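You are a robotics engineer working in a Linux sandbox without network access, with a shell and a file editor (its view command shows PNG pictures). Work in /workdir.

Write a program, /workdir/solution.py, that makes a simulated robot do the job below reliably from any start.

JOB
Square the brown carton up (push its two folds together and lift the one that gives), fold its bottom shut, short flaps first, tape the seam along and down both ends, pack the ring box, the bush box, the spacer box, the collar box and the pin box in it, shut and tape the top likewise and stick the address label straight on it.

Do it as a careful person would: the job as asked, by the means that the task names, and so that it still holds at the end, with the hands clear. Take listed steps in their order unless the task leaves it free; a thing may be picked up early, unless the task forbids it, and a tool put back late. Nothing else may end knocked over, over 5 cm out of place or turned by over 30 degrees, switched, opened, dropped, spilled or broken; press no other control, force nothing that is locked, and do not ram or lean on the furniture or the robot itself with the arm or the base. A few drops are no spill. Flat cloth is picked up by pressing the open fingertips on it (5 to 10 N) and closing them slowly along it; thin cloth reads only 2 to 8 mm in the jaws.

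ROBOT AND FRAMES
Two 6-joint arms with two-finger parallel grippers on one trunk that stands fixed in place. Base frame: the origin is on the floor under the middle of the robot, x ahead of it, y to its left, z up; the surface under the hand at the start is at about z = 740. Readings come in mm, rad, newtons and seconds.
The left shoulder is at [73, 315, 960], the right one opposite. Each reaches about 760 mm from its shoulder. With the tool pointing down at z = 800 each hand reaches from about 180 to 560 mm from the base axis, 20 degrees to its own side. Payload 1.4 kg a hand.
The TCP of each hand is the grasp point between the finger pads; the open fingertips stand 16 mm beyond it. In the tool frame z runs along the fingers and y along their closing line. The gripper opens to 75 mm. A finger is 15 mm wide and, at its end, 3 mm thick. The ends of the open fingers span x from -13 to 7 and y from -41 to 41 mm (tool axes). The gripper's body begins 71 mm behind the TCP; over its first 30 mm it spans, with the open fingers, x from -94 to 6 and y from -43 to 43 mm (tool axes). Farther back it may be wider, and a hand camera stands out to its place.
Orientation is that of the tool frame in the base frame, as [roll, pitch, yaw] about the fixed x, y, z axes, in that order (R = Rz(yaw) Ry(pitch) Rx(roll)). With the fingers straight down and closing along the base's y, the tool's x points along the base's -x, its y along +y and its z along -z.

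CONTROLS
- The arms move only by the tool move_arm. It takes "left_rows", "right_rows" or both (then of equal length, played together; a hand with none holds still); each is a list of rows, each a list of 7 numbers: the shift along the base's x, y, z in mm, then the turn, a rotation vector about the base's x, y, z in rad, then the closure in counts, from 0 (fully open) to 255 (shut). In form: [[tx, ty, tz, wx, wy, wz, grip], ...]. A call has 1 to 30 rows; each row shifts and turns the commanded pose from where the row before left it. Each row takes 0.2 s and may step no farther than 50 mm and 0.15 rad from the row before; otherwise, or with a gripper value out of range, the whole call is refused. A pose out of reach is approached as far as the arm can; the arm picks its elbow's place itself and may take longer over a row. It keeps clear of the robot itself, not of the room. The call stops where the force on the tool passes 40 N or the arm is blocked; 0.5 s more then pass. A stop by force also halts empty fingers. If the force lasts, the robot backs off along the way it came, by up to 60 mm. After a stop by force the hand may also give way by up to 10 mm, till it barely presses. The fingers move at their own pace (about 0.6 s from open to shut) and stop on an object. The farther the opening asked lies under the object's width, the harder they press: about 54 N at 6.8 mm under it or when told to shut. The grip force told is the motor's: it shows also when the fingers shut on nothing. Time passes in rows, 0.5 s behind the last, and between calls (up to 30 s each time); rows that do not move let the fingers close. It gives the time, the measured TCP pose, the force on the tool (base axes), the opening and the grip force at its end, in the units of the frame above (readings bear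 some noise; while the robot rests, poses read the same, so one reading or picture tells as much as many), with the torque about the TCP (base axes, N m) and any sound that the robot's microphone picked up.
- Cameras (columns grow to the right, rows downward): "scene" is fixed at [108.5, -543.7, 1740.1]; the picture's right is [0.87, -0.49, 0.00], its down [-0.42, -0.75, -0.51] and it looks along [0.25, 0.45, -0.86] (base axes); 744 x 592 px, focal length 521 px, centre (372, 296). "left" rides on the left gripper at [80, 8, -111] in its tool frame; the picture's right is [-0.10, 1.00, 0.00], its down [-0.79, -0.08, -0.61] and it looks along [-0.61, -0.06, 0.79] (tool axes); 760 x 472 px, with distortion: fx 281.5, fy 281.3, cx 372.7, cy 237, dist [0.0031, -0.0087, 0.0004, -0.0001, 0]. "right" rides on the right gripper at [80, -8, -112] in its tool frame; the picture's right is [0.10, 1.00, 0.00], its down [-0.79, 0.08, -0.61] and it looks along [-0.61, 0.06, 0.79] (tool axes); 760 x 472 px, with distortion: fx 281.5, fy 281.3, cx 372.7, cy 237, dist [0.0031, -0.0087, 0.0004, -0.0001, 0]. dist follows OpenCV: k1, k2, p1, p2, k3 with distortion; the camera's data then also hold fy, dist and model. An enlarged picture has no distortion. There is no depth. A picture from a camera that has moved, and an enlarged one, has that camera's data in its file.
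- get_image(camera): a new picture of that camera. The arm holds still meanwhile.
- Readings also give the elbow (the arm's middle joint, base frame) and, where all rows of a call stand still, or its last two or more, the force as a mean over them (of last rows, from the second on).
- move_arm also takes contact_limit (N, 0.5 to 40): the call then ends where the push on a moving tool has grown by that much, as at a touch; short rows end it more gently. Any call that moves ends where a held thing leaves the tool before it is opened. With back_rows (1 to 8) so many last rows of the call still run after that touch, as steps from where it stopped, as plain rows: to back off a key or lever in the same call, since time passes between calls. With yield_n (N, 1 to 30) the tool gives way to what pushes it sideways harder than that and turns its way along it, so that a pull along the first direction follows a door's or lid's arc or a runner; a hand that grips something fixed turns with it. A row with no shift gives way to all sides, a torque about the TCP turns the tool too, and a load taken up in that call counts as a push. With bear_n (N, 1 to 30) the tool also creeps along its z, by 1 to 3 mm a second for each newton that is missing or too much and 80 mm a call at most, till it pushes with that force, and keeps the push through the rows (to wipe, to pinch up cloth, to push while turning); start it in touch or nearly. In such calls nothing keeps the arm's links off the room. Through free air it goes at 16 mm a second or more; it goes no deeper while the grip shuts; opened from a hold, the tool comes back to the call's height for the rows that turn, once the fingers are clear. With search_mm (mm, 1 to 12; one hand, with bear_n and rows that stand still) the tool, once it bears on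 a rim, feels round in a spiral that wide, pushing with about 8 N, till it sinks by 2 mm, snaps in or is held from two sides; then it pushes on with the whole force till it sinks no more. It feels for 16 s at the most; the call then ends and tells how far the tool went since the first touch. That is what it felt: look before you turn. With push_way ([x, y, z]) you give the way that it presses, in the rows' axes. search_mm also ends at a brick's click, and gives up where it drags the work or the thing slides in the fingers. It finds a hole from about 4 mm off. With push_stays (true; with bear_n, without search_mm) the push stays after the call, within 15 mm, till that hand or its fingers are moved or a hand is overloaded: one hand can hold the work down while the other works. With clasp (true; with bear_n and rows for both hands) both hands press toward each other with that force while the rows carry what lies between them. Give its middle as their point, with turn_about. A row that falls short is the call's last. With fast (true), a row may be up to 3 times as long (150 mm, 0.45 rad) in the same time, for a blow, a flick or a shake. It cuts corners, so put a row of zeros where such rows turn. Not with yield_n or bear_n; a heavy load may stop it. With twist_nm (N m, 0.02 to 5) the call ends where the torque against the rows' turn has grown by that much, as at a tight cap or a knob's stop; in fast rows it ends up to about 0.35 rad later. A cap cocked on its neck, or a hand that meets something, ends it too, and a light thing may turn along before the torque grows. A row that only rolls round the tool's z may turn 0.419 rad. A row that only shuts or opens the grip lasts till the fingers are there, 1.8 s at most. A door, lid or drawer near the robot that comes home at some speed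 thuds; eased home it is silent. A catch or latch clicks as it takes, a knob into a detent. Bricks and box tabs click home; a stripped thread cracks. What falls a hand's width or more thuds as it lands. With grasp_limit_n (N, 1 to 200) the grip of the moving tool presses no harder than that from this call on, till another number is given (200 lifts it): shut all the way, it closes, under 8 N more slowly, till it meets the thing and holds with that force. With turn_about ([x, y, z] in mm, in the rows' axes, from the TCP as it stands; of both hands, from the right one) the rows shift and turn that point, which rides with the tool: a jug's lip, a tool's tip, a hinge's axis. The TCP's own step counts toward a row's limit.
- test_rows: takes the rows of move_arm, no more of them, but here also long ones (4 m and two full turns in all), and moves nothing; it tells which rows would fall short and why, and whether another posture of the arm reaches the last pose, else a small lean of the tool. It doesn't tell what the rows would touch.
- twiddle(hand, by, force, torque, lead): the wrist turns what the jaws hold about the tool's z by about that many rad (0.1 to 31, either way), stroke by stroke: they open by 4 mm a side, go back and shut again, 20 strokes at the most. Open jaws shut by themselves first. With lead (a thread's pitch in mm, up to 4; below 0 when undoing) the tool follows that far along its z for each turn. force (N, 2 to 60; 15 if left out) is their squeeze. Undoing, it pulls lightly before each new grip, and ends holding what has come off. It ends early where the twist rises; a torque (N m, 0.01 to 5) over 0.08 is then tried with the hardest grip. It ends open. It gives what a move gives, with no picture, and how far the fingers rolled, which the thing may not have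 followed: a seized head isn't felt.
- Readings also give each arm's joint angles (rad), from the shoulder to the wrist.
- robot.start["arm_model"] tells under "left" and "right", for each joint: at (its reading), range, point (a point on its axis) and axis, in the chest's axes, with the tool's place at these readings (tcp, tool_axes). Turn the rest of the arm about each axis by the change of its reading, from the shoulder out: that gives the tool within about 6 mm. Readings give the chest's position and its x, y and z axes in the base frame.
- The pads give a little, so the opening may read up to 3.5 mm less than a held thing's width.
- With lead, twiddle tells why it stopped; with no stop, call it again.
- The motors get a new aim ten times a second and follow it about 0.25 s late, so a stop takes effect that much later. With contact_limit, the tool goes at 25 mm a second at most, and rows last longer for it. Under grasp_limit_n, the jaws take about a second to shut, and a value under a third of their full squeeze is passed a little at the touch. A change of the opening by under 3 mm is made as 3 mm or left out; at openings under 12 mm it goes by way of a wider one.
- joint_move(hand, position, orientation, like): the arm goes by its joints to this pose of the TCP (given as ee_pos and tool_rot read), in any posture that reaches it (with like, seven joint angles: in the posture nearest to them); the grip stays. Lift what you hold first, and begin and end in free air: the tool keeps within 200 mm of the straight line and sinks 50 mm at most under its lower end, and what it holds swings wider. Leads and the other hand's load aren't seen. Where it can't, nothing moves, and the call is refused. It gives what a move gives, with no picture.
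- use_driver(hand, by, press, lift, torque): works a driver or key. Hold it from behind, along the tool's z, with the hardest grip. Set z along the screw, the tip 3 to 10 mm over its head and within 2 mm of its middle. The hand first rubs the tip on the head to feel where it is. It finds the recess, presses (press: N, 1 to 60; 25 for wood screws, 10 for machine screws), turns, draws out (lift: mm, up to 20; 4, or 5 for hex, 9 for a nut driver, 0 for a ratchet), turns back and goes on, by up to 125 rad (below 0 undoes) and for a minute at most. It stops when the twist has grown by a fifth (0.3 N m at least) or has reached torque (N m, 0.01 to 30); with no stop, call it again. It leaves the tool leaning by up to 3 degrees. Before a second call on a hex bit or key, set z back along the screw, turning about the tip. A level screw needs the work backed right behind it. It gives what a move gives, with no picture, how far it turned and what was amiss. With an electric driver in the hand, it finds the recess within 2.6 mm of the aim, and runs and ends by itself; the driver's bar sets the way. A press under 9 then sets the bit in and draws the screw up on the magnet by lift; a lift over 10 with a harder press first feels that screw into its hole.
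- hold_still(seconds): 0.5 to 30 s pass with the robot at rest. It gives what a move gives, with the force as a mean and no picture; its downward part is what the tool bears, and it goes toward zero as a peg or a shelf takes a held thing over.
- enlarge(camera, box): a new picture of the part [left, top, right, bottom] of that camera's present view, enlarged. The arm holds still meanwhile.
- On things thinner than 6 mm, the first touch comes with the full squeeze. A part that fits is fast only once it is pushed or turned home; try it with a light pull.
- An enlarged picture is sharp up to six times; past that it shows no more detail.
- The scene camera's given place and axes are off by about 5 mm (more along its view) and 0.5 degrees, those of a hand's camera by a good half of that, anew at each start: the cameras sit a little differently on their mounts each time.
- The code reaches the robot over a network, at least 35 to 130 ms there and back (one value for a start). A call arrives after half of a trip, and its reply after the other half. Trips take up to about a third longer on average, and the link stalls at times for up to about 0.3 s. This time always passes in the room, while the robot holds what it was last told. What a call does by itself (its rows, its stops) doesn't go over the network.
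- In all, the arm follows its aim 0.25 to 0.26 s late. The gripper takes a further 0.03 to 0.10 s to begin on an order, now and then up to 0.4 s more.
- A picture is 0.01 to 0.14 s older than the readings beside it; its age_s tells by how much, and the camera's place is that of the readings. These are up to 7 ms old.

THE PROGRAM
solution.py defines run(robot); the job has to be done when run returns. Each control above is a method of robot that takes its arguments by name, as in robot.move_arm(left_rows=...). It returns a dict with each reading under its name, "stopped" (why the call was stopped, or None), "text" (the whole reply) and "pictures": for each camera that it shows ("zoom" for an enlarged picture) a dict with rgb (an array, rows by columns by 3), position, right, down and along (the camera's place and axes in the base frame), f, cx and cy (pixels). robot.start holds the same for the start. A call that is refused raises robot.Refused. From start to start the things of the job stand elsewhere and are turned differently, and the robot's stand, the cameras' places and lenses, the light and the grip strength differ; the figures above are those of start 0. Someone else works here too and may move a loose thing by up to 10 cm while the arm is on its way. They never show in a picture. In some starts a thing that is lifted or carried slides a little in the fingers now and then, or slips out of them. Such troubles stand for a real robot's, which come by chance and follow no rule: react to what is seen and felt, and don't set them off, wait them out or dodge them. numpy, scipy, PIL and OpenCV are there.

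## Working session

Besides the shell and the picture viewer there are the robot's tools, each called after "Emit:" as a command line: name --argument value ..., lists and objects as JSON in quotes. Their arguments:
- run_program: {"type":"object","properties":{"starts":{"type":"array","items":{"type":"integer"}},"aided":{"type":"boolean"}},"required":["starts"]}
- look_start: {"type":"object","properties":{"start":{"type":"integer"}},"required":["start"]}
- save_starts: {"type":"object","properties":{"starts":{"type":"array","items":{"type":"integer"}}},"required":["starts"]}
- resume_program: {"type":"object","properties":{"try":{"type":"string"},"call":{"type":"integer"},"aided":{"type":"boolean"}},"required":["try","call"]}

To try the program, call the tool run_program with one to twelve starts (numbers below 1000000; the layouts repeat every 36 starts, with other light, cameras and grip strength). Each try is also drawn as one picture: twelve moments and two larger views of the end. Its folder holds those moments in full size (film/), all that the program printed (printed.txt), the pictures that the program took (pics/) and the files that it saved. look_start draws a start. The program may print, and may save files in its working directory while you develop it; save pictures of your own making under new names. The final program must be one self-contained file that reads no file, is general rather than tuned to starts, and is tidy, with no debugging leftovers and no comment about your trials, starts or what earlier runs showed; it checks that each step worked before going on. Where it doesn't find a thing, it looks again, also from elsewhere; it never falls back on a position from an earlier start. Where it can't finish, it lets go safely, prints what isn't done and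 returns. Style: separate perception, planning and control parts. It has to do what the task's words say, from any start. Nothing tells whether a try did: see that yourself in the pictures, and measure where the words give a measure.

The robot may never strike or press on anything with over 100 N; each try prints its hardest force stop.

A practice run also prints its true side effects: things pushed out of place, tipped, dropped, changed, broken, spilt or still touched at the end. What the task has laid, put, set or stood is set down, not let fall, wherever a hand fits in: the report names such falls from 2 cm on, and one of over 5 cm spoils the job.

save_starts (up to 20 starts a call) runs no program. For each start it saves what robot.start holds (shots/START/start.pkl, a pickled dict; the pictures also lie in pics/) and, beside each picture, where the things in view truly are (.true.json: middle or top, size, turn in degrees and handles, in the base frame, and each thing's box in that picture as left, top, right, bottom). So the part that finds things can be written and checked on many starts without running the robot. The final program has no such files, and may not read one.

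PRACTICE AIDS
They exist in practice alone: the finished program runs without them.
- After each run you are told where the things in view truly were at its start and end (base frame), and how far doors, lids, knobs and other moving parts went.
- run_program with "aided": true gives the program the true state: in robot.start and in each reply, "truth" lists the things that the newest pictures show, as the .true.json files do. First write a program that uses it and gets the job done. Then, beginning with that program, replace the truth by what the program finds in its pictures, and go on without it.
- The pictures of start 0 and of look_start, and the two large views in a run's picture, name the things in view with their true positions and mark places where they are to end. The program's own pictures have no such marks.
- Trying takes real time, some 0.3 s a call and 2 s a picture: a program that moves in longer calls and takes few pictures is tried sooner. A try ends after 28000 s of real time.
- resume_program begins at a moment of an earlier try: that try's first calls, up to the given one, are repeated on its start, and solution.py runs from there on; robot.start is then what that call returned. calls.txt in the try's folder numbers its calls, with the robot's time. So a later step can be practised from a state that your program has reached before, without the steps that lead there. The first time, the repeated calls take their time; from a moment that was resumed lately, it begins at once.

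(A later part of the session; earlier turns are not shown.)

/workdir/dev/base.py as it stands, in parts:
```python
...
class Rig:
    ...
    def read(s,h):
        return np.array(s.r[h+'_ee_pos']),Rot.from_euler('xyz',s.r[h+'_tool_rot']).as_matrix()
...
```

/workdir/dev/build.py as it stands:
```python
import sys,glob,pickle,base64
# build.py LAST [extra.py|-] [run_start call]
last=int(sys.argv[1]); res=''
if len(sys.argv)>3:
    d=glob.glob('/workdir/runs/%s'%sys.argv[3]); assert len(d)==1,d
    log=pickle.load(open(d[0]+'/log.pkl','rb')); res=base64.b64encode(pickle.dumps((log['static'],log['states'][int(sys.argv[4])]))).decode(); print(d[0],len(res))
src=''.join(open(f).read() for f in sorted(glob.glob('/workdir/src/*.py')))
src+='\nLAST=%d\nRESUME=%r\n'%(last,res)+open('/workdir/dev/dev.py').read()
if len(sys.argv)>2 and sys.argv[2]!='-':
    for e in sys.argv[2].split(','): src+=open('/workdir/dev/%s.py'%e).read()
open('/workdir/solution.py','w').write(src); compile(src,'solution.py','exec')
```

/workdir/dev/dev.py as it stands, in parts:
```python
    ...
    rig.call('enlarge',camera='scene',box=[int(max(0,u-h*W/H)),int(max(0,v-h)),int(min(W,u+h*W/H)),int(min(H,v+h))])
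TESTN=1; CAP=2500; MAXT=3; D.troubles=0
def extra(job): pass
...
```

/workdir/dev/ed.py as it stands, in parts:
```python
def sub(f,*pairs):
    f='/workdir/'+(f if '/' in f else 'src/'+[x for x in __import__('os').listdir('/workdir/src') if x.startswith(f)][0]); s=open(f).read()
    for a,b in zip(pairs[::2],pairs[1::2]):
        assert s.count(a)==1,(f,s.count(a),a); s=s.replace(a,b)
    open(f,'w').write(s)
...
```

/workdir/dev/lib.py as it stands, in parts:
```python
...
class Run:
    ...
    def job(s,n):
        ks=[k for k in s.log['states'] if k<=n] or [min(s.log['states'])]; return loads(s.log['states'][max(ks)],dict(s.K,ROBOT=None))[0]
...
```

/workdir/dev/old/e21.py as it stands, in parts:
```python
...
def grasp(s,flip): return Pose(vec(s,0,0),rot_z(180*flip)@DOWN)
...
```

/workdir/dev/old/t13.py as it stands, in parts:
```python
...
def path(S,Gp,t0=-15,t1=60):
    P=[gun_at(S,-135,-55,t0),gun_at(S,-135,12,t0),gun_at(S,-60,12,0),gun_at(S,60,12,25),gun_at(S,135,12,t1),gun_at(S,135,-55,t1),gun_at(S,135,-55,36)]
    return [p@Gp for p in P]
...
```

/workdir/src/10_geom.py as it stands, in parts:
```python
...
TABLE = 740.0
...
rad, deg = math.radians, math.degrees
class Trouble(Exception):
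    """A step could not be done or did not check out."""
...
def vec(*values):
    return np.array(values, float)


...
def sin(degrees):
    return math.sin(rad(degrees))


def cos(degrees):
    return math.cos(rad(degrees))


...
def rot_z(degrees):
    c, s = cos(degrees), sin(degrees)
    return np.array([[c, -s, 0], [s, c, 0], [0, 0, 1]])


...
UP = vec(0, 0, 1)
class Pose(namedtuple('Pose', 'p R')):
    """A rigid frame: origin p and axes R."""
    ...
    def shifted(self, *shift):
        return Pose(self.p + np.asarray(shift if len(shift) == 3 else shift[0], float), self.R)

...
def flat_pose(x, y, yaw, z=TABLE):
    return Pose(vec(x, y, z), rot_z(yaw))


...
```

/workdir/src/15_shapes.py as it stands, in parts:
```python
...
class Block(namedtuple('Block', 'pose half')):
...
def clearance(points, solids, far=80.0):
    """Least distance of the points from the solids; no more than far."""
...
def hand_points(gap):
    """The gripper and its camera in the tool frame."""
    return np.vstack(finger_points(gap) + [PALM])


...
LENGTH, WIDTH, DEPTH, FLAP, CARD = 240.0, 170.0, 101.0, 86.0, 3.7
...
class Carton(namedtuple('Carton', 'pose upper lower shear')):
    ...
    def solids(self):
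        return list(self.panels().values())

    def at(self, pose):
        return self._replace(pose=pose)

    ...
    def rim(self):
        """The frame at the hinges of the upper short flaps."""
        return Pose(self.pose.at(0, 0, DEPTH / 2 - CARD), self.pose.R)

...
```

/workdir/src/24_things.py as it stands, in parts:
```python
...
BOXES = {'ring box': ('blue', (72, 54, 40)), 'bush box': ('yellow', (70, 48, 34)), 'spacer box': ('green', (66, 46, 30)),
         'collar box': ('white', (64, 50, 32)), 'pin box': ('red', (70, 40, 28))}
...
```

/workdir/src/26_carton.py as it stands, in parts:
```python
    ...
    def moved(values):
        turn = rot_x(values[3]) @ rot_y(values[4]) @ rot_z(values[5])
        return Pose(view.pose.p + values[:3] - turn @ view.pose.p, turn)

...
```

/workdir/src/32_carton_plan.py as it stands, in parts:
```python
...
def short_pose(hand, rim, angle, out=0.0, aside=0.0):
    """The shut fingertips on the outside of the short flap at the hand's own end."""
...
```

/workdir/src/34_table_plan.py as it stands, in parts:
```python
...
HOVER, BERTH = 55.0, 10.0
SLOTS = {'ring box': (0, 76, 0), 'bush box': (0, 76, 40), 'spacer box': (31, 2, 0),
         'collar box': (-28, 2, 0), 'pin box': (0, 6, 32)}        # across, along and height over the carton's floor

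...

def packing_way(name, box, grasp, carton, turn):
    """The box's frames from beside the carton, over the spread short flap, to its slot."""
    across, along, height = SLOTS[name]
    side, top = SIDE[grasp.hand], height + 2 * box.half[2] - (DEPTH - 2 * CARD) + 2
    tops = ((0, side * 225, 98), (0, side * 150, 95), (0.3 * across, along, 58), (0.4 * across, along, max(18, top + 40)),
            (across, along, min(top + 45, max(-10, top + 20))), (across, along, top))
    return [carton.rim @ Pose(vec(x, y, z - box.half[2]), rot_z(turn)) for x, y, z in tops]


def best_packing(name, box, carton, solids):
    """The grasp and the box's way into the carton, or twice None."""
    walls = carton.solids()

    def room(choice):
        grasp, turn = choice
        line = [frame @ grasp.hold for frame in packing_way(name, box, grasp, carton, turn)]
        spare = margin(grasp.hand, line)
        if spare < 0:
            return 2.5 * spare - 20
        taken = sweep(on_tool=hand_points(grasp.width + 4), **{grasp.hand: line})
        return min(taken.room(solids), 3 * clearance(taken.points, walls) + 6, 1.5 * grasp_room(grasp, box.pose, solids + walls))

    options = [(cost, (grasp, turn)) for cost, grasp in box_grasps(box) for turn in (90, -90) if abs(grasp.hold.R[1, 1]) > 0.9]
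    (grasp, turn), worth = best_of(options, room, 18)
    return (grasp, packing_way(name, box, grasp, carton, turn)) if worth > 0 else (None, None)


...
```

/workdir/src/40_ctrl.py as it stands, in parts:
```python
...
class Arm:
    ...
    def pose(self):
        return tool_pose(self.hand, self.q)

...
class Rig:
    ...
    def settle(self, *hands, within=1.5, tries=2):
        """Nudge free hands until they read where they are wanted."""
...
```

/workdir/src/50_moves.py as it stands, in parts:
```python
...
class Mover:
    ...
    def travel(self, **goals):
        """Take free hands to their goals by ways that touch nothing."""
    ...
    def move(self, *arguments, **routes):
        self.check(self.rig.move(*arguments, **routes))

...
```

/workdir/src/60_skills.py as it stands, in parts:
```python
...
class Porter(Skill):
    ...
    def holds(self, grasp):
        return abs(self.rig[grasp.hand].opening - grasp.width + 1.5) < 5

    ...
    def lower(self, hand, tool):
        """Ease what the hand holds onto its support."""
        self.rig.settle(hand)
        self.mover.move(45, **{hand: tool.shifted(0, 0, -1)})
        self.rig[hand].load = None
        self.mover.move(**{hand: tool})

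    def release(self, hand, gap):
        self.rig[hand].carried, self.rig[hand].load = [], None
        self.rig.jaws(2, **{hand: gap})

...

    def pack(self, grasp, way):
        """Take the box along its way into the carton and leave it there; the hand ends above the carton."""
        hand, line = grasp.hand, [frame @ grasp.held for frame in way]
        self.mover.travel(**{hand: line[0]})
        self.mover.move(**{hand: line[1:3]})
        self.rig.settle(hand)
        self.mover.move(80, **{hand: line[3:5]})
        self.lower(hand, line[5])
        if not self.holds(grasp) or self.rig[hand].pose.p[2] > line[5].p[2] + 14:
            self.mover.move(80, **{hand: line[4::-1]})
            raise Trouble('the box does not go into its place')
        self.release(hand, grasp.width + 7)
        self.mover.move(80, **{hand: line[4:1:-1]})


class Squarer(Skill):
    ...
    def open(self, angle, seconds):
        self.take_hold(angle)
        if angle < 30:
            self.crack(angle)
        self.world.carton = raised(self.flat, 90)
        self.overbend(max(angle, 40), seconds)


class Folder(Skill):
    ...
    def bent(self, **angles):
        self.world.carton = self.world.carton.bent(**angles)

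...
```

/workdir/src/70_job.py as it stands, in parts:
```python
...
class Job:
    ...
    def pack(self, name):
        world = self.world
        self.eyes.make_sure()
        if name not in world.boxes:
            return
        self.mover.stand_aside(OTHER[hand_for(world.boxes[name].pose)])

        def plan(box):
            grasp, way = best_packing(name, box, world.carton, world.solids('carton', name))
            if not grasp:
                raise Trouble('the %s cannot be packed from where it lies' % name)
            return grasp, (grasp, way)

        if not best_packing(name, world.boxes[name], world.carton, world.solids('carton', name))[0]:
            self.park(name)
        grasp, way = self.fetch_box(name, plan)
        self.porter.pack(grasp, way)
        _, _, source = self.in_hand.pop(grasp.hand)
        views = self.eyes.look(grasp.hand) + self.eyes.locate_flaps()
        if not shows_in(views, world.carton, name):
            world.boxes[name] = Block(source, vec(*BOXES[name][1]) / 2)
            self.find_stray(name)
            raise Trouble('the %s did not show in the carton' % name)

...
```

```bash
cd /workdir && cat src/30_plan.py | sed -n 1,143p && grep -n "def short_pose" -A42 src/32_carton_plan.py; cat dev/lib.py | head -40
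```

```text
# =============================================================================
# Planning: free space and ways through it
# =============================================================================

Body = namedtuple('Body', 'hand q gap carried')        # carried: solids in the tool frame


def body_points(body):
    return np.vstack([hand_points(body.gap)] + [solid.points(20.0) for solid in body.carried])


def body_solids(body):
    tool = tool_pose(body.hand, body.q)
    return arm_solids(body.hand, body.q, body.gap) + [solid._replace(pose=tool @ solid.pose) for solid in body.carried]


def room_at(hand, q, on_tool, solids):
    """How far the arm is from the solids and the table, and its hand from the shoulders."""
    points = arm_points(hand, q, on_tool)
    return min(clearance(points, solids), points[:, 2].min() - TABLE, clearance(points[:len(on_tool)], SHOULDERS))


def margin(hand, poses):
    return min(solve_arm(hand, pose)[1] for pose in poses)


def joint_span(q0, q1):
    """Roughly how far any part of the arm moves between two postures (mm)."""
    return float(np.abs(q1 - q0) @ vec(8, 7, 6, 4, 3.5, 2.5))


def joint_line(q0, q1, step=30.0):
    count = int(joint_span(q0, q1) / step) + 1
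    return [q0 + (q1 - q0) * (i + 1) / count for i in range(count)]


def plan_way(body, goal, solids, wanted=28.0):
    """Postures from the body's to the goal posture that keep clear of the solids, or None."""
    hand, start, on_tool = body.hand, body.q, body_points(body)
    ends = [(q, room_at(hand, q, on_tool, solids) - 2) for q in (start, goal)]

    def free(q):
        needed = min([wanted] + [room + 0.08 * joint_span(q, end) for end, room in ends])
        return room_at(hand, q, on_tool, solids) >= needed

    def passable(q0, q1):
        line = joint_line(q0, q1)
        return all(free(q) for q in line[2::5] + [q for i, q in enumerate(line) if i % 5 != 2])

    if passable(start, goal):
        return [goal]
    dice = np.random.default_rng(0)
    trees = [[(start, [start])], [(goal, [goal])]]
    for attempt in range(900):
        grown, other = trees[attempt % 2], trees[1 - attempt % 2]
        spread = 0.4 + attempt / 150
        q = start + (goal - start) * dice.uniform(-0.1, 1.1) if attempt % 4 < 2 else grown[dice.integers(len(grown))][0]
        q = q + spread * (dice.normal(size=6) * vec(12, 14, 16, 18, 10, 10) - vec(0, 10, 0, 0, 0, 0))
        q = np.clip(q, np.maximum(LIMITS[:, 0] + 8, vec(-80, -25, 35, -90, 0, -120)), LIMITS[:, 1] - 8)
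        near, trail = min(grown, key=lambda node: joint_span(node[0], q))
        if not free(q) or not passable(near, q):
            continue
        grown.append((q, trail + [q]))
        for end, rest in sorted(other, key=lambda node: joint_span(node[0], q))[:2]:
            if passable(q, end):
                way = trail + [q] + rest[::-1]
                return shortened(way[::-1] if attempt % 2 else way, passable)[1:]
    return None


def shortened(way, passable):
    """The way with its corners cut wherever that is passable."""
    for _ in range(2):
        way = [q for a, b in zip(way, way[1:]) for q in (a, (a + b) / 2)] + way[-1:]
        out, i = way[:1], 0
        while i < len(way) - 1:
            i = next(j for j in range(len(way) - 1, i, -1) if j == i + 1 or passable(way[i], way[j]))
            out.append(way[i])
        way = out[::-1]
    return way


class Sweep(namedtuple('Sweep', 'spare points')):
    """The space that a step takes, and the least room (mm) that the robot itself leaves for it."""

    def __or__(self, other):
        return Sweep(min(self.spare, other.spare), np.vstack([self.points, other.points]))

    def room(self, solids):
        return min(self.spare, clearance(self.points, solids))


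def sweep(solids=(), on_tool=None, **poses):
    """The sweep of the solids and of the hands at their poses."""
    on_tool = hand_points(20) if on_tool is None else on_tool
    room, points = math.inf, [solid.points(22.0) for solid in solids]
    for hand, line in poses.items():
        for pose in line:
            q, spare = solve_arm(hand, pose)
            room = min(room, 2.5 * spare, clearance(pose.at(on_tool), SHOULDERS))
            points.append(arm_points(hand, q, on_tool))
    return Sweep(room, np.vstack(points))


def best_of(options, judge, enough):
    """The option (cost, choice) for which judge(choice), up to enough, is most above the cost; and that judgement."""
    best = (-math.inf, None, -math.inf)
    for cost, choice in sorted(options, key=lambda option: option[0]):
        if enough - cost <= best[0]:
            break
        worth = judge(choice)
        best = max(best, (min(worth, enough) - cost, choice, worth), key=lambda option: option[0])
    return best[1:]


Lens = namedtuple('Lens', 'mount f')


def lookout(body, camera, points, facing, solids, distance, shunned=()):
    """A tool pose, quick to get to, from which the hand's camera sees the points; it keeps from the shunned eyes."""
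    middle, options = points.mean(axis=0), []
    for azimuth, elevation, scale in product(range(0, 360, 20), (30, 42, 54, 66, 80), (0.8, 1.0, 1.25)):
        way = rot_z(azimuth) @ vec(cos(elevation), 0, sin(elevation))
        eye, seen = middle + scale * distance * way, None
        for roll in range(0, 360, 30):
            pose = Pose(eye, axes(-way, UP) @ rot_z(roll) @ rot_x(-22))
            q, spare = solve_arm(body.hand, pose @ camera.mount.inverse())
            if spare > 6:
                if seen is None:
                    sight = (eye - points) / np.linalg.norm(eye - points, axis=1, keepdims=True)
                    seen = ramp((sight * facing).sum(axis=1), 0.1, 0.55) * ~hidden(eye, points, solids)
                local = pose.local(points)
                column, row = (camera.f * local[:, :2] / np.maximum(local[:, 2:], 1)).T
                shown = (np.abs(column) < 350) & (row > -225) & (row < np.clip(np.abs(column) - 150, -55, 80))
                cost = joint_span(body.q, q) / 45 + 8 * scale + sum(max(0, 40 - norm(eye - other) / 5) for other in shunned)
                options.append((cost - 100 * (seen * shown).mean(), q))
    on_tool = body_points(body)
    q, room = best_of(options, lambda q: 5 * room_at(body.hand, q, on_tool, solids), 200)
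    if room < 50:
        raise Trouble('the %s hand finds no place to look from' % body.hand)
    return tool_pose(body.hand, q)
119:def short_pose(hand, rim, angle, out=0.0, aside=0.0):
120-    """The shut fingertips on the outside of the short flap at the hand's own end."""
121-    side, lean = SIDE[hand], np.interp(angle, (-75, 0, 110, 170), (68, 55, 42, 10))
122-    radius, off = np.interp(angle, (-90, 0, 90, 120, 160), (70, 62, 54, 54, 62)), 4.5 + out
123-    point = (aside * ramp(angle, 0, 60), side * (LENGTH / 2 - radius * sin(angle) + off * cos(angle)), radius * cos(angle) + off * sin(angle))
124-    turn = rot_z(side * np.interp(angle, (-75, 0), (18, 0))) @ rot_y(-np.interp(angle, (-75, 0, 100), (0, 18, 0)))
125-    R = turn @ axes((0, -side * sin(lean), -cos(lean)), (0, side, 0))
126-    return rim @ placed(point, R, (np.interp(angle, (0, 90, 150), (-6, 3, 6)), 0, 16))
127-
128-
129-def short_entry(hand, rim, angle):
130-    """From where the hand comes up to that flap."""
131-    return short_pose(hand, rim, angle, 12).shifted(rim.R @ vec(0, SIDE[hand] * np.interp(angle, (-60, 0, 60), (32, 16, 25)), 0))
132-
133-
134-def short_exit(hand, rim):
135-    """The way by which it lets that flap spring back and comes off."""
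136-    way = [short_pose(hand, rim, angle) for angle in np.linspace(175, 75, 7)]
137-    return way + [way[-1].shifted(rim.R @ vec(0, 80 * SIDE[hand], 50))]
138-
139-
140-def spread_pose(hand, rim, angle, inside=0.0, radius=None):
141-    """The shut fingertips on the inside of that flap, which leans outward by angle."""
142-    side, lean, off = SIDE[hand], np.interp(angle, (0, 130), (22, 38)), 3 + inside
143-    radius = radius or np.interp(angle, (0, 40), (72, 64))
144-    point = (0, side * (LENGTH / 2 + radius * sin(angle) - off * cos(angle)), radius * cos(angle) + off * sin(angle))
145-    return rim @ placed(point, axes((0, -side * sin(lean), -cos(lean)), (0, side, 0)), (3, 0, 16))
146-
147-
148-def backing_pose(hand, rim, out):
149-    """The shut fingertips at the hinge of the hand's long flap, to back the carton."""
150-    side = SIDE[hand]
151-    turn, z = (rot_y(4), -7) if hand == 'left' else (rot_z(-35) @ rot_y(-35), CARD + 8)
152-    return rim @ placed((side * (WIDTH / 2 + out), 0, z), axes(turn @ vec(0, -side * sin(50), -cos(50)), (0, side, 0)), (3, 0, 16))
153-
154-
155-LONG_FLAP = {'left': 'far', 'right': 'near'}
156-
157-
158-def long_pose(hand, rim, angle, out=0.0):
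159-    """The shut fingertips on the outside of the hand's long flap."""
160-    side, radius = SIDE[hand], np.interp(angle, (20, 70), (70, 62))
161-    off = out + (np.interp(angle, (0, 40), (13, 2)) if hand == 'left' else 3)
import glob,json
from PIL import Image
for _f in sorted(glob.glob('/workdir/src/*.py')): exec(compile(open(_f).read(),_f,'exec'))
LAST=99;RESUME=''
exec(open('/workdir/dev/dev.py').read())
def loadpic(f):
    p=json.load(open(f[:-4]+'.json')); p['rgb']=np.array(Image.open(f).convert('RGB')); return p
class Run:
    def __init__(s,name):
        d=glob.glob('/workdir/runs/%s'%name if 'start' in name else '/workdir/runs/%s_*'%name); assert len(d)==1,d
        s.dir=d[0]; s.log=pickle.load(open(s.dir+'/log.pkl','rb')); s.meta=loads(s.log['views']); s.fits=loads(s.log['fits']); s.K=loads(s.log['static']) if s.log['static'] else {}
        s.truths=s.log['truths']; s.calls={c[0]:c for c in s.log['calls']}; s.last=s.job(10**6) if s.log['states'] else None; s.first=min(s.calls)-1
    def job(s,n):
        ks=[k for k in s.log['states'] if k<=n] or [min(s.log['states'])]; return loads(s.log['states'][max(ks)],dict(s.K,ROBOT=None))[0]
    def file(s,n,cam='*'):
        F=sorted((f for f in glob.glob(s.dir+'/pics/*.png') if f.endswith(('left.png','right.png'))),key=lambda f:int(f.split('/')[-1].split('_')[0]))
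        return dict(zip(sorted(s.meta)[::-1],F[::-1]))[n]
    def view(s,n):
        h,read,bend,gap,pose,arms=s.meta[n]; v=View(h,loadpic(s.file(n,h)),read,bend,gap); v.pose,v.arms,v.n=pose,arms,n
        balance(v,s.last.eyes.usual[h]); return v
    def true(s,n,name):
        t=s.truths[n].get(name); g=getattr(s.last,'gauge',ORIGIN); return t and g@flat_pose(*t['centre'][:2],t['yaw'],t['centre'][2])
def draw(v,solids,colour=(0,255,0),im=None,k=1):
    im=cv2.resize(v.rgb,None,fx=k,fy=k,interpolation=cv2.INTER_CUBIC) if im is None else im
    if solids:
        _,px,_=edges_in(v,solids,[edge_points(x,5.0) for x in solids],[])
        for p in px: cv2.circle(im,tuple(int(c) for c in (p+.5)*k),1 if k>1 else 0,colour,-1)
    return im
def sheet(ims,cols=2,f='/workdir/view/a.png',scale=1):
    ims=list(ims)
    while len(ims)%cols: ims.append(ims[0]*0)
    im=np.vstack([np.hstack(ims[i:i+cols]) for i in range(0,len(ims),cols)])
    if scale!=1: im=cv2.resize(im,None,fx=scale,fy=scale,interpolation=cv2.INTER_AREA)
    Image.fromarray(im).save(f)
```

```bash
cd /workdir && cat > dev/t40.py <<'E'
import sys; sys.path.insert(0,'dev')
from lib import *
r=Run('082_start1'); j=r.job(461); c=j.world.carton; rim=c.rim
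def slot(name,S):
    a,l,h=S[name]; half=vec(*BOXES[name][1])/2
    return Block(rim@Pose(vec(a,l,h+half[2]-(DEPTH-2*CARD)),rot_z(90)),half)
for shift in (0,-6,-12,-18):
    S={k:(v[0],v[1]+(shift if k in('spacer box','collar box') else 0),v[2]) for k,v in SLOTS.items()}
    pts=np.vstack([short_pose('right',rim,a).at(hand_points(0)) for a in np.linspace(90,175,18)])
    flap=np.array([rim.at(vec(x,-LENGTH/2+FLAP*sin(a),FLAP*cos(a))) for x in(-60,-30,0,30,60) for a in range(90,180,3)])
    print(shift,{k:(round(clearance(pts,[slot(k,S)]),1),round(clearance(flap,[slot(k,S)]),1)) for k in S})
box=j.world.boxes['spacer box']
g,way=best_packing('spacer box',box,c,j.world.solids('carton','spacer box'))
line=[f@g.held for f in way]
print(rim.R.T@line[-1].R)
for n in('ring box','bush box'): print(n,[round(clearance(p.at(hand_points(g.width+7)),[slot(n,SLOTS)]),1) for p in line])
E
python3 dev/t40.py; grep -n "def hand_points" -B22 -A12 src/15_shapes.py
```

```text
0 {'ring box': (80.0, 80.0), 'bush box': (71.5, 76.2), 'spacer box': (45.0, 23.4), 'collar box': (44.6, 23.2), 'pin box': (34.3, 11.1)}
-6 {'ring box': (80.0, 80.0), 'bush box': (71.5, 76.2), 'spacer box': (40.1, 18.7), 'collar box': (39.4, 18.2), 'pin box': (34.3, 11.1)}
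-12 {'ring box': (80.0, 80.0), 'bush box': (71.5, 76.2), 'spacer box': (35.2, 13.9), 'collar box': (34.6, 13.4), 'pin box': (34.3, 11.1)}
-18 {'ring box': (80.0, 80.0), 'bush box': (71.5, 76.2), 'spacer box': (30.4, 9.3), 'collar box': (29.6, 9.0), 'pin box': (34.3, 11.1)}
[[ 0.   1.  -0. ]
 [ 0.9 -0.  -0.4]
 [-0.4  0.  -0.9]]
ring box [80.0, 80.0, 80.0, 56.2, 30.9, 12.3]
bush box [80.0, 80.0, 61.9, 32.1, 17.8, -0.4]
105-
106-
107-def palm_solids(tool):
108-    return [block(tool, (-97, -43, -82), (5, 43, -55)), block(tool, (0, -8, -126), (66, 8, -112)),
109-            block(tool, (66, -20, -132), (98, 20, -102)), drum(tool, (-44, 0, -140), 32, 58)]
110-
111-
112-def link_solids(links):
113-    upper, fore, link = links[:3]
114-    return [block(link, (WRIST - 36, -30, 25), (WRIST + 36, 30, 95)), block(fore, (0, -32, 25), (275, 32, 95)),
115-            block(upper, (-32, -36, -30), (32, 36, 295))]
116-
117-
118-PALM = points_of(palm_solids(ORIGIN), 20.0)
119-LINK_POINTS = [solid.points(34.0) for solid in link_solids([ORIGIN] * 3)]
120-
121-
122-def finger_points(gap):
123-    finger = FINGER + (0, gap / 2, 0)
124-    return [finger, finger * (1, -1, 1)]
125-
126-
127:def hand_points(gap):
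128-    """The gripper and its camera in the tool frame."""
129-    return np.vstack(finger_points(gap) + [PALM])
130-
131-
132-def arm_points(hand, q, on_tool):
133-    """The whole arm in the base frame, with on_tool as the points that ride on the tool."""
134-    upper, fore, link, _, tool = arm_links(hand, q)
135-    return np.vstack([tool.at(on_tool)] + [frame.at(points) for frame, points in zip((link, fore, upper), LINK_POINTS)])
136-
137-
138-def arm_solids(hand, q, gap):
139-    links = arm_links(hand, q)
```

```bash
cd /workdir && cat dev/ed.py && cat > dev/e1.py <<'E'
exec(open('/workdir/dev/ed.py').read())
sub('34', """SLOTS = {'ring box': (0, 76, 0), 'bush box': (0, 76, 40), 'spacer box': (31, 2, 0),
         'collar box': (-28, 2, 0), 'pin box': (0, 6, 32)}        # across, along and height over the carton's floor""",
"""SLOTS = {'ring box': (-29, 72, 0), 'bush box': (32, 72, 0), 'spacer box': (32, 72, 34),
         'collar box': (-29, 72, 40), 'pin box': (0, -16, 0)}        # across, along and height over the carton's floor""",
"""def packing_way(name, box, grasp, carton, turn):""",
"""def in_slot(name, carton):
    half = vec(*BOXES[name][1]) / 2
    return Block(carton.rim @ Pose(vec(*SLOTS[name]) + (half[2] + 2 * CARD - DEPTH) * UP, rot_z(90)), half)


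def packing_way(name, box, grasp, carton, turn):""",
"""    walls = carton.solids()

    def room(choice):""",
"""    walls = carton.solids()
    other_row = [in_slot(other, carton) for other in takewhile(name.__ne__, SLOTS) if SLOTS[other][1] != SLOTS[name][1]]

    def room(choice):""",
"taken.room(solids), 3 * clearance(taken.points, walls) + 6,", "taken.room(solids + other_row), 3 * clearance(taken.points, walls) + 6,")
sub('60', """    def pack(self, grasp, way):
        \"\"\"Take the box along its way into the carton and leave it there; the hand ends above the carton.\"\"\"
        hand, line = grasp.hand, [frame @ grasp.held for frame in way]
        self.mover.travel(**{hand: line[0]})
        self.mover.move(**{hand: line[1:3]})
        self.rig.settle(hand)
        self.mover.move(80, **{hand: line[3:5]})
        self.lower(hand, line[5])
        if not self.holds(grasp) or self.rig[hand].pose.p[2] > line[5].p[2] + 14:
            self.mover.move(80, **{hand: line[4::-1]})
            raise Trouble('the box does not go into its place')
        self.release(hand, grasp.width + 7)
        self.mover.move(80, **{hand: line[4:1:-1]})
""", """    def pack(self, grasp, way, nudges):
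        \"\"\"Take the box along its way into the carton, nudged aside if it catches, and leave it there; the hand ends above.\"\"\"
        hand, arm, line = grasp.hand, self.rig[grasp.hand], [frame @ grasp.held for frame in way]
        load = arm.load
        self.mover.travel(**{hand: line[0]})
        self.mover.move(**{hand: line[1:3]})
        self.rig.settle(hand)
        for nudge in nudges:
            over, down = (pose.shifted(nudge) for pose in line[4:])
            self.mover.move(80, **{hand: [line[3], over]})
            self.lower(hand, down)
            if not self.holds(grasp):
                break
            if arm.pose.p[2] < down.p[2] + 12:
                self.release(hand, grasp.width + 7)
                return self.mover.move(80, **{hand: [over, line[3], line[2]]})
            arm.load = load
            self.mover.move(80, **{hand: over})
        self.mover.move(80, **{hand: [over] + line[3::-1]})
        raise Trouble('the box does not go into its place')
""")
sub('70', "        self.porter.pack(grasp, way)\n", """        outward = np.sign(SLOTS[name][0])
        self.porter.pack(grasp, way, [world.carton.rim.R @ vec(outward * x, y, 0) for x, y in ((0, 0), (6, -6), (-4, -12))])
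""")
E
python3 dev/e1.py; head -22 src/10_geom.py
cat > dev/t41.py <<'E'
import sys; sys.path.insert(0,'dev')
from lib import *
from itertools import takewhile
r=Run('082_start1'); j=r.job(461); c=j.world.carton; rim=c.rim; print(c.place,c.upper)
pts=np.vstack([short_pose('right',rim,a).at(hand_points(0)) for a in np.linspace(90,175,18)])
flap=np.array([rim.at(vec(x,-LENGTH/2+FLAP*sin(a),FLAP*cos(a))) for x in(-60,-30,0,30,60) for a in range(90,180,3)])
print({k:(round(clearance(pts,[in_slot(k,c)]),1),round(clearance(flap,[in_slot(k,c)]),1)) for k in SLOTS})
bo=best_of
def rec(o,ju,e):
    out=bo(o,ju,e); rec.w=out[1]; return out
best_of=rec
for place in((390,0,0),(410,0,0),(370,-25,0),(430,0,0)):
  C=c.moved(vec(*place)).bent(left=-66,right=-66,near=0,far=0)
  for name in SLOTS:
    row=[]
    for y in(380,-380):
        for yaw in(0,45,90,135):
            half=vec(*BOXES[name][1])/2; box=Block(flat_pose(400,y,yaw,TABLE+half[2]),half)
            g,way=best_packing(name,box,C,[])
            row.append('%3.0f/%2.0f'%(rec.w,deg(math.acos(-g.hold.R[2,2]))) if g else '  -   ')
    print(place,name[:6],*row)
E
python3 dev/t41.py
```

```text
def sub(f,*pairs):
    f='/workdir/'+(f if '/' in f else 'src/'+[x for x in __import__('os').listdir('/workdir/src') if x.startswith(f)][0]); s=open(f).read()
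    for a,b in zip(pairs[::2],pairs[1::2]):
        assert s.count(a)==1,(f,s.count(a),a); s=s.replace(a,b)
    open(f,'w').write(s)
def cut(f,a,b,new):
    "replace from the start of a up to the start of b (None: the end)"
    f='/workdir/'+(f if '/' in f else 'src/'+[x for x in __import__('os').listdir('/workdir/src') if x.startswith(f)][0]); s=open(f).read()
    assert s.count(a)==1,(f,s.count(a),a); i=s.index(a); j=len(s) if b is None else s.index(b,i+1); open(f,'w').write(s[:i]+new+s[j:])
import math
from collections import namedtuple
from copy import copy
from functools import lru_cache
from itertools import combinations, product

import cv2
import numpy as np
from scipy import ndimage, sparse
from scipy.optimize import least_squares
from scipy.spatial.transform import Rotation

# =============================================================================
# Geometry and arm kinematics (mm, base frame)
# =============================================================================

TABLE = 740.0
SIDE = {'left': 1.0, 'right': -1.0}
OTHER = {'left': 'right', 'right': 'left'}
rad, deg = math.radians, math.degrees


[413.3  -4.   -0.9] {'far': np.float64(0.1604740888328707), 'left': np.float64(-63.36684694359254), 'near': np.float64(-0.8437191698946477), 'right': np.float64(-64.87305275509354)}
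{'ring box': (80.0, 79.0), 'bush box': (80.0, 80.0), 'spacer box': (76.6, 75.8), 'collar box': (71.9, 75.5), 'pin box': (29.9, 9.5)}Traceback (most recent call last):
  File "/workdir/dev/t41.py", line 19, in <module>
    g,way=best_packing(name,box,C,[])
          ~~~~~~~~~~~~^^^^^^^^^^^^^^^
  File "/workdir/src/34_table_plan.py", line 60, in best_packing
    other_row = [in_slot(other, carton) for other in takewhile(name.__ne__, SLOTS) if SLOTS[other][1] != SLOTS[name][1]]
                                                     ^^^^^^^^^
NameError: name 'takewhile' is not defined
```

```bash
cd /workdir && sed -i 's/^from itertools import combinations, product/from itertools import combinations, product, takewhile/' src/10_geom.py && sed -i "s/'pin box': (0, -16, 0)/'pin box': (0, -13, 0)/" src/34_table_plan.py && python3 dev/t41.py
```

```text
[413.3  -4.   -0.9] {'far': np.float64(0.1604740888328707), 'left': np.float64(-63.36684694359254), 'near': np.float64(-0.8437191698946477), 'right': np.float64(-64.87305275509354)}
{'ring box': (80.0, 79.0), 'bush box': (80.0, 80.0), 'spacer box': (76.6, 75.8), 'collar box': (71.9, 75.5), 'pin box': (32.1, 11.4)}Traceback (most recent call last):
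  File "/workdir/dev/t41.py", line 20, in <module>
    row.append('%3.0f/%2.0f'%(rec.w,deg(math.acos(-g.hold.R[2,2]))) if g else '  -   ')
                              ^^^^^
AttributeError: 'function' object has no attribute 'w'
```

```bash
cd /workdir && sed -i 's/^best_of=rec/import lib; lib.best_of=rec/' dev/t41.py && python3 dev/t41.py
```

```text
[413.3  -4.   -0.9] {'far': np.float64(0.1604740888328707), 'left': np.float64(-63.36684694359254), 'near': np.float64(-0.8437191698946477), 'right': np.float64(-64.87305275509354)}
{'ring box': (80.0, 79.0), 'bush box': (80.0, 80.0), 'spacer box': (76.6, 75.8), 'collar box': (71.9, 75.5), 'pin box': (32.1, 11.4)}
(390, 0, 0) ring b  15/ 0  15/ 0  15/ 0  15/ 0  15/25  15/25  15/25  15/25
(390, 0, 0) bush b  10/ 0  10/ 0  10/ 0  10/ 0  15/25  15/25  14/25  15/25
(390, 0, 0) spacer  18/ 0  18/ 0  18/ 0  18/ 0  18/25  18/25  18/25  18/25
(390, 0, 0) collar  21/ 0  21/ 0  21/ 0  21/ 0  21/12  21/12  21/12  21/12
(390, 0, 0) pin bo  20/12  20/12  20/12  20/12   8/25   8/25   8/25   8/25
(410, 0, 0) ring b  15/ 0  15/ 0  15/ 0  15/ 0  15/25  15/25  15/25  15/25
(410, 0, 0) bush b  10/ 0  10/ 0  10/ 0  10/ 0  15/25  15/25  14/40  15/25
(410, 0, 0) spacer  18/ 0  18/ 0  18/ 0  18/ 0  18/25  18/25  18/25  18/25
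(410, 0, 0) collar  21/ 0  21/ 0  21/ 0  21/ 0  21/25  21/25  21/25  21/25
(410, 0, 0) pin bo  24/12  24/12  24/12  24/12   8/25   8/25   8/25   8/25
(370, -25, 0) ring b  15/ 0  15/ 0  15/ 0  15/ 0  15/25  15/25  15/25  15/25
(370, -25, 0) bush b   8/12   8/12   8/12   8/12  15/25  15/25   9/25  15/25
(370, -25, 0) spacer  18/ 0  18/ 0  18/ 0  18/ 0  18/12  18/12  18/12  18/12
(370, -25, 0) collar  21/ 0  21/ 0  21/ 0  21/ 0  21/12  21/12  21/12  21/12
(370, -25, 0) pin bo  13/12  13/12  13/12  13/12   8/25   8/25   8/25   8/25
(430, 0, 0) ring b  15/ 0  15/ 0  15/ 0  15/ 0  15/25  15/25  15/25  15/25
(430, 0, 0) bush b  10/ 0  10/ 0  10/ 0  10/ 0  15/25  15/25  15/40  15/25
(430, 0, 0) spacer  18/ 0  18/ 0  18/ 0  18/ 0  18/25  18/25  18/25  18/25
(430, 0, 0) collar  21/ 0  21/ 0  21/ 0  21/ 0  21/25  21/25  21/25  21/25
(430, 0, 0) pin bo  26/12  26/12  26/12  26/12   8/25   8/25   8/25   8/25
```

```bash
cd /workdir && sed -i 's/^TESTN=1; CAP=2500; MAXT=3/TESTN=1; CAP=2100; MAXT=6/' dev/dev.py && python3 dev/build.py 14 - && python3 -c "import solution"
```

```text
(no output)
```

Emit:
run_program --starts '[8,9,13,16,23,2,5,30,19,27]' --aided true

```text
start 8: the program ran to its end; ended at 1536 s after 839 calls; force stops 1, the hardest at 40 N; side effects: none; picture: runs/091_start8/film.png
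truly, at the start (base frame, mm): brown carton middle [466.0, 133.0, 742.0], turned -111.0 degrees; ring box middle [255.0, 135.0, 760.0], turned 33.0 degrees; brown carton inside top [425.0, 150.0, 828.0], turned -111.0 degrees; bush box middle [316.0, 396.0, 757.0], turned -111.0 degrees; spacer box middle [221.0, 374.0, 755.0], turned -151.0 degrees; collar box middle [249.0, 534.0, 756.0], turned 107.0 degrees; pin box middle [304.0, -455.0, 754.0], turned 131.0 degrees; address label middle [459.0, 372.0, 815.0], turned -98.0 degrees; red tape gun middle [375.0, -278.0, 769.0], turned 1.0 degrees; label feeder middle [485.0, 369.0, 777.0], turned -98.0 degrees; twine spool middle [510.0, -470.0, 785.0], turned -90.0 degrees; brown carton left bottom flap middle [395.0, 199.0, 749.0], turned to 0.0 degrees (shut 90.0, open 0.0); brown carton front bottom flap middle [379.0, 167.0, 742.0], turned to 0.0 degrees (shut 90.0, open 0.0); delivery note pad middle [430.0, 570.0, 746.0], turned -93.0 degrees; brown carton left wall middle [479.0, 166.0, 749.0], turned to 2.0 degrees (shut 90.0, open 0.0); brown carton right wall middle [392.0, -58.0, 745.0], turned to 2.0 degrees (shut 90.0, open 0.0)
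truly, at the end (base frame, mm): brown carton middle [480.0, -53.0, 792.0], turned -81.0 degrees; address label middle [354.0, -76.0, 845.0], turned -173.0 degrees; delivery note pad middle [430.0, 570.0, 746.0], turned -93.0 degrees; twine spool middle [510.0, -470.0, 785.0], turned -90.0 degrees; label feeder middle [485.0, 369.0, 777.0], turned -98.0 degrees; red tape gun middle [376.0, -279.0, 769.0], turned 0.0 degrees; brown carton right wall middle [413.0, -190.0, 792.0], turned to 87.9 degrees (shut 90.0, open 0.0); brown carton right top flap middle [405.0, -148.0, 839.0], turned to 90.1 degrees (shut 90.0, open 0.0); oiled paper roll middle [740.0, -350.0, 865.0], turned -90.0 degrees
truly, parts that move: brown carton left bottom flap turns from 90 (shut) to 0 (open) degrees: 0 at the start, -0.1 to 169.9 on the way, 89.7 at the end; brown carton front bottom flap turns from 90 (shut) to 0 (open) degrees: 0 at the start, 0 to 90.3 on the way, 90 at the end; brown carton left wall turns from 90 (shut) to 0 (open) degrees: 2 at the start, 2 to 135 on the way, 87.9 at the end; brown carton right wall turns from 90 (shut) to 0 (open) degrees: 2 at the start, 2 to 92.2 on the way, 87.9 at the end; brown carton back bottom flap turns from 90 (shut) to 0 (open) degrees: 0 at the start, 0 to 90.3 on the way, 90 at the end; brown carton right bottom flap turns from 90 (shut) to 0 (open) degrees: -0 at the start, -0 to 169.8 on the way, 89.7 at the end; brown carton back wall turns from 90 (shut) to 0 (open) degrees: 178 at the start, 45 to 178 on the way, 92.1 at the end; brown carton left top flap turns from 90 (shut) to 0 (open) degrees: 0 at the start, -124 to 90 on the way, 89.7 at the end
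gun back: the grasp missed
All done.

start 9: the program ran to its end; ended at 329 s after 208 calls; force stops 4, the hardest at 40 N; side effects: order carton back is still touched; picture: runs/091_start9/film.png
truly, at the start (base frame, mm): brown carton middle [343.0, 55.0, 742.0], turned -89.0 degrees; ring box middle [276.0, 280.0, 760.0], turned -7.0 degrees; brown carton inside top [298.0, 54.0, 828.0], turned -89.0 degrees; bush box middle [257.0, 414.0, 757.0], turned 160.0 degrees; spacer box middle [367.0, 281.0, 755.0], turned 151.0 degrees; collar box middle [361.0, 401.0, 756.0], turned 41.0 degrees; pin box middle [408.0, -464.0, 754.0], turned 99.0 degrees; address label middle [527.0, 333.0, 815.0], turned -100.0 degrees; brown carton front bottom flap middle [249.0, 53.0, 742.0], turned to 0.0 degrees (shut 90.0, open 0.0); brown carton left bottom flap middle [252.0, 88.0, 749.0], turned to 0.0 degrees (shut 90.0, open 0.0); brown carton left wall middle [342.0, 90.0, 749.0], turned to 2.0 degrees (shut 90.0, open 0.0); brown carton back bottom flap middle [253.0, -117.0, 752.0], turned to 0.0 degrees (shut 90.0, open 0.0); brown carton back wall middle [347.0, -115.0, 752.0], turned to 178.0 degrees (shut 90.0, open 0.0); brown carton left top flap middle [432.0, 92.0, 749.0], turned to 0.0 degrees (shut 90.0, open 0.0); label feeder middle [552.0, 328.0, 777.0], turned -100.0 degrees; brown carton front top flap middle [437.0, 57.0, 742.0], turned to 0.0 degrees (shut 90.0, open 0.0)
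truly, at the end (base frame, mm): brown carton middle [391.0, -59.0, 742.0], turned -90.0 degrees; ring box middle [276.0, 280.0, 760.0], turned -7.0 degrees; brown carton inside top [347.0, -59.0, 829.0], turned -90.0 degrees; bush box middle [257.0, 414.0, 757.0], turned 160.0 degrees; spacer box middle [266.0, 551.0, 755.0], turned 180.0 degrees; collar box middle [361.0, 401.0, 756.0], turned 41.0 degrees; pin box middle [408.0, -464.0, 754.0], turned 99.0 degrees; address label middle [527.0, 333.0, 815.0], turned -100.0 degrees; brown carton right wall middle [391.0, -264.0, 744.0], turned to 2.0 degrees (shut 90.0, open 0.0); brown carton left wall middle [392.0, -24.0, 749.0], turned to 2.0 degrees (shut 90.0, open 0.0); brown carton back wall middle [391.0, -229.0, 751.0], turned to 178.0 degrees (shut 90.0, open 0.0); brown carton right bottom flap middle [301.0, -264.0, 744.0], turned to 0.0 degrees (shut 90.0, open 0.0); brown carton right top flap middle [480.0, -265.0, 744.0], turned to -0.0 degrees (shut 90.0, open 0.0); brown carton left top flap middle [481.0, -24.0, 749.0], turned to 0.0 degrees (shut 90.0, open 0.0); brown carton left bottom flap middle [302.0, -24.0, 749.0], turned to 0.0 degrees (shut 90.0, open 0.0); brown carton back bottom flap middle [297.0, -229.0, 751.0], turned to 0.0 degrees (shut 90.0, open 0.0)
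truly, parts that move: brown carton front bottom flap turns from 90 (shut) to 0 (open) degrees: 0 at the start, 0 to 0.1 on the way, 0.1 at the end; brown carton left bottom flap turns from 90 (shut) to 0 (open) degrees: 0 at the start, 0 to 0 on the way, 0 at the end; brown carton left wall turns from 90 (shut) to 0 (open) degrees: 2 at the start, 2 to 2 on the way, 2 at the end; brown carton back bottom flap turns from 90 (shut) to 0 (open) degrees: 0 at the start, 0 to 0 on the way, 0 at the end; brown carton back wall turns from 90 (shut) to 0 (open) degrees: 178 at the start, 178 to 178 on the way, 178 at the end; brown carton left top flap turns from 90 (shut) to 0 (open) degrees: 0 at the start, 0 to 0 on the way, 0 at the end; brown carton front top flap turns from 90 (shut) to 0 (open) degrees: 0 at the start, 0 to 0 on the way, 0 at the end; brown carton back top flap turns from 90 (shut) to 0 (open) degrees: 0 at the start, 0 to 0 on the way, 0 at the end
square the carton up: stopped in row 7 (left hand): the force on the tool passed its limit at 40 N (the readings are from after the stop); the commanded pose is now the measured one
square the carton up: stopped in row 7 (left hand): the force on the tool passed its limit at 40 N (the readings are from after the stop); the commanded pose is now the measured one
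square the carton up: stopped in row 7 (left hand): the force on the tool passed its limit at 40 N (the readings are from after the stop); the commanded pose is now the measured one
square the carton up: stopped in row 7 (left hand): the force on the tool passed its limit at 40 N (the readings are from after the stop); the commanded pose is now the measured one
FAILED square the carton up

start 13: the program ran to its end; ended at 812 s after 464 calls; force stops 0; side effects: order gun is still touched; picture: runs/091_start13/film.png
truly, at the start (base frame, mm): brown carton middle [375.0, 135.0, 742.0], turned -90.0 degrees; ring box middle [392.0, 317.0, 760.0], turned 78.0 degrees; brown carton inside top [330.0, 135.0, 828.0], turned -90.0 degrees; bush box middle [224.0, 469.0, 757.0], turned -28.0 degrees; spacer box middle [563.0, 213.0, 755.0], turned -28.0 degrees; collar box middle [413.0, 473.0, 756.0], turned -84.0 degrees; pin box middle [344.0, -390.0, 754.0], turned 96.0 degrees; address label middle [525.0, 380.0, 815.0], turned -90.0 degrees; brown carton back bottom flap middle [281.0, -35.0, 752.0], turned to 0.0 degrees (shut 90.0, open 0.0); brown carton back wall middle [375.0, -35.0, 752.0], turned to 178.0 degrees (shut 90.0, open 0.0); brown carton front bottom flap middle [281.0, 135.0, 742.0], turned to 0.0 degrees (shut 90.0, open 0.0); brown carton left bottom flap middle [285.0, 170.0, 749.0], turned to 0.0 degrees (shut 90.0, open 0.0); brown carton back top flap middle [469.0, -35.0, 752.0], turned to 0.0 degrees (shut 90.0, open 0.0); brown carton left wall middle [375.0, 170.0, 749.0], turned to 2.0 degrees (shut 90.0, open 0.0); brown carton front top flap middle [469.0, 135.0, 742.0], turned to 0.0 degrees (shut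 90.0, open 0.0); brown carton left top flap middle [465.0, 170.0, 749.0], turned to 0.0 degrees (shut 90.0, open 0.0)
truly, at the end (base frame, mm): brown carton middle [371.0, -211.0, 876.0], turned -49.0 degrees; ring box middle [277.0, 552.0, 760.0], turned 89.0 degrees; brown carton inside top [437.0, -155.0, 921.0], turned -49.0 degrees; bush box middle [224.0, 469.0, 757.0], turned -28.0 degrees; spacer box middle [377.0, 385.0, 755.0], turned 1.0 degrees; collar box middle [412.0, 478.0, 772.0], turned -84.0 degrees; pin box middle [406.0, -495.0, 754.0], turned -30.0 degrees; address label middle [525.0, 380.0, 815.0], turned -90.0 degrees; brown carton left wall middle [360.0, -64.0, 876.0], turned to 87.7 degrees (shut 90.0, open 0.0); red tape gun middle [603.0, -378.0, 1095.0], turned 130.0 degrees; brown carton left bottom flap middle [387.0, -98.0, 923.0], turned to 90.4 degrees (shut 90.0, open 0.0); brown carton left top flap middle [360.0, -65.0, 787.0], turned to 1.1 degrees (shut 90.0, open 0.0); brown carton front bottom flap middle [393.0, -193.0, 960.0], turned to 41.3 degrees (shut 90.0, open 0.0); brown carton back bottom flap middle [483.0, -124.0, 957.0], turned to 47.1 degrees (shut 90.0, open 0.0); brown carton back wall middle [507.0, -103.0, 876.0], turned to 92.3 degrees (shut 90.0, open 0.0); brown carton front top flap middle [372.0, -211.0, 783.0], turned to 0.6 degrees (shut 90.0, open 0.0)
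truly, parts that move: brown carton back bottom flap turns from 90 (shut) to 0 (open) degrees: 0 at the start, 0 to 90.3 on the way, 47.1 at the end; brown carton back wall turns from 90 (shut) to 0 (open) degrees: 178 at the start, 45 to 178 on the way, 92.3 at the end; brown carton front bottom flap turns from 90 (shut) to 0 (open) degrees: 0 at the start, 0 to 82.2 on the way, 41.3 at the end; brown carton left bottom flap turns from 90 (shut) to 0 (open) degrees: 0 at the start, 0 to 170.4 on the way, 90.4 at the end; brown carton back top flap turns from 90 (shut) to 0 (open) degrees: 0 at the start, -0.2 to 1.7 on the way, 0.3 at the end; brown carton left wall turns from 90 (shut) to 0 (open) degrees: 2 at the start, 2 to 135 on the way, 87.7 at the end; brown carton front top flap turns from 90 (shut) to 0 (open) degrees: 0 at the start, 0 to 2.2 on the way, 0.6 at the end; brown carton left top flap turns from 90 (shut) to 0 (open) degrees: 0 at the start, 0 to 2.9 on the way, 1.1 at the end
make room: the grasp missed
tape the bottom: the tape does not take
tape the bottom: the tape does not take
tape the bottom: the tape does not take
tape the bottom: the tape does not take
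FAILED tape the bottom

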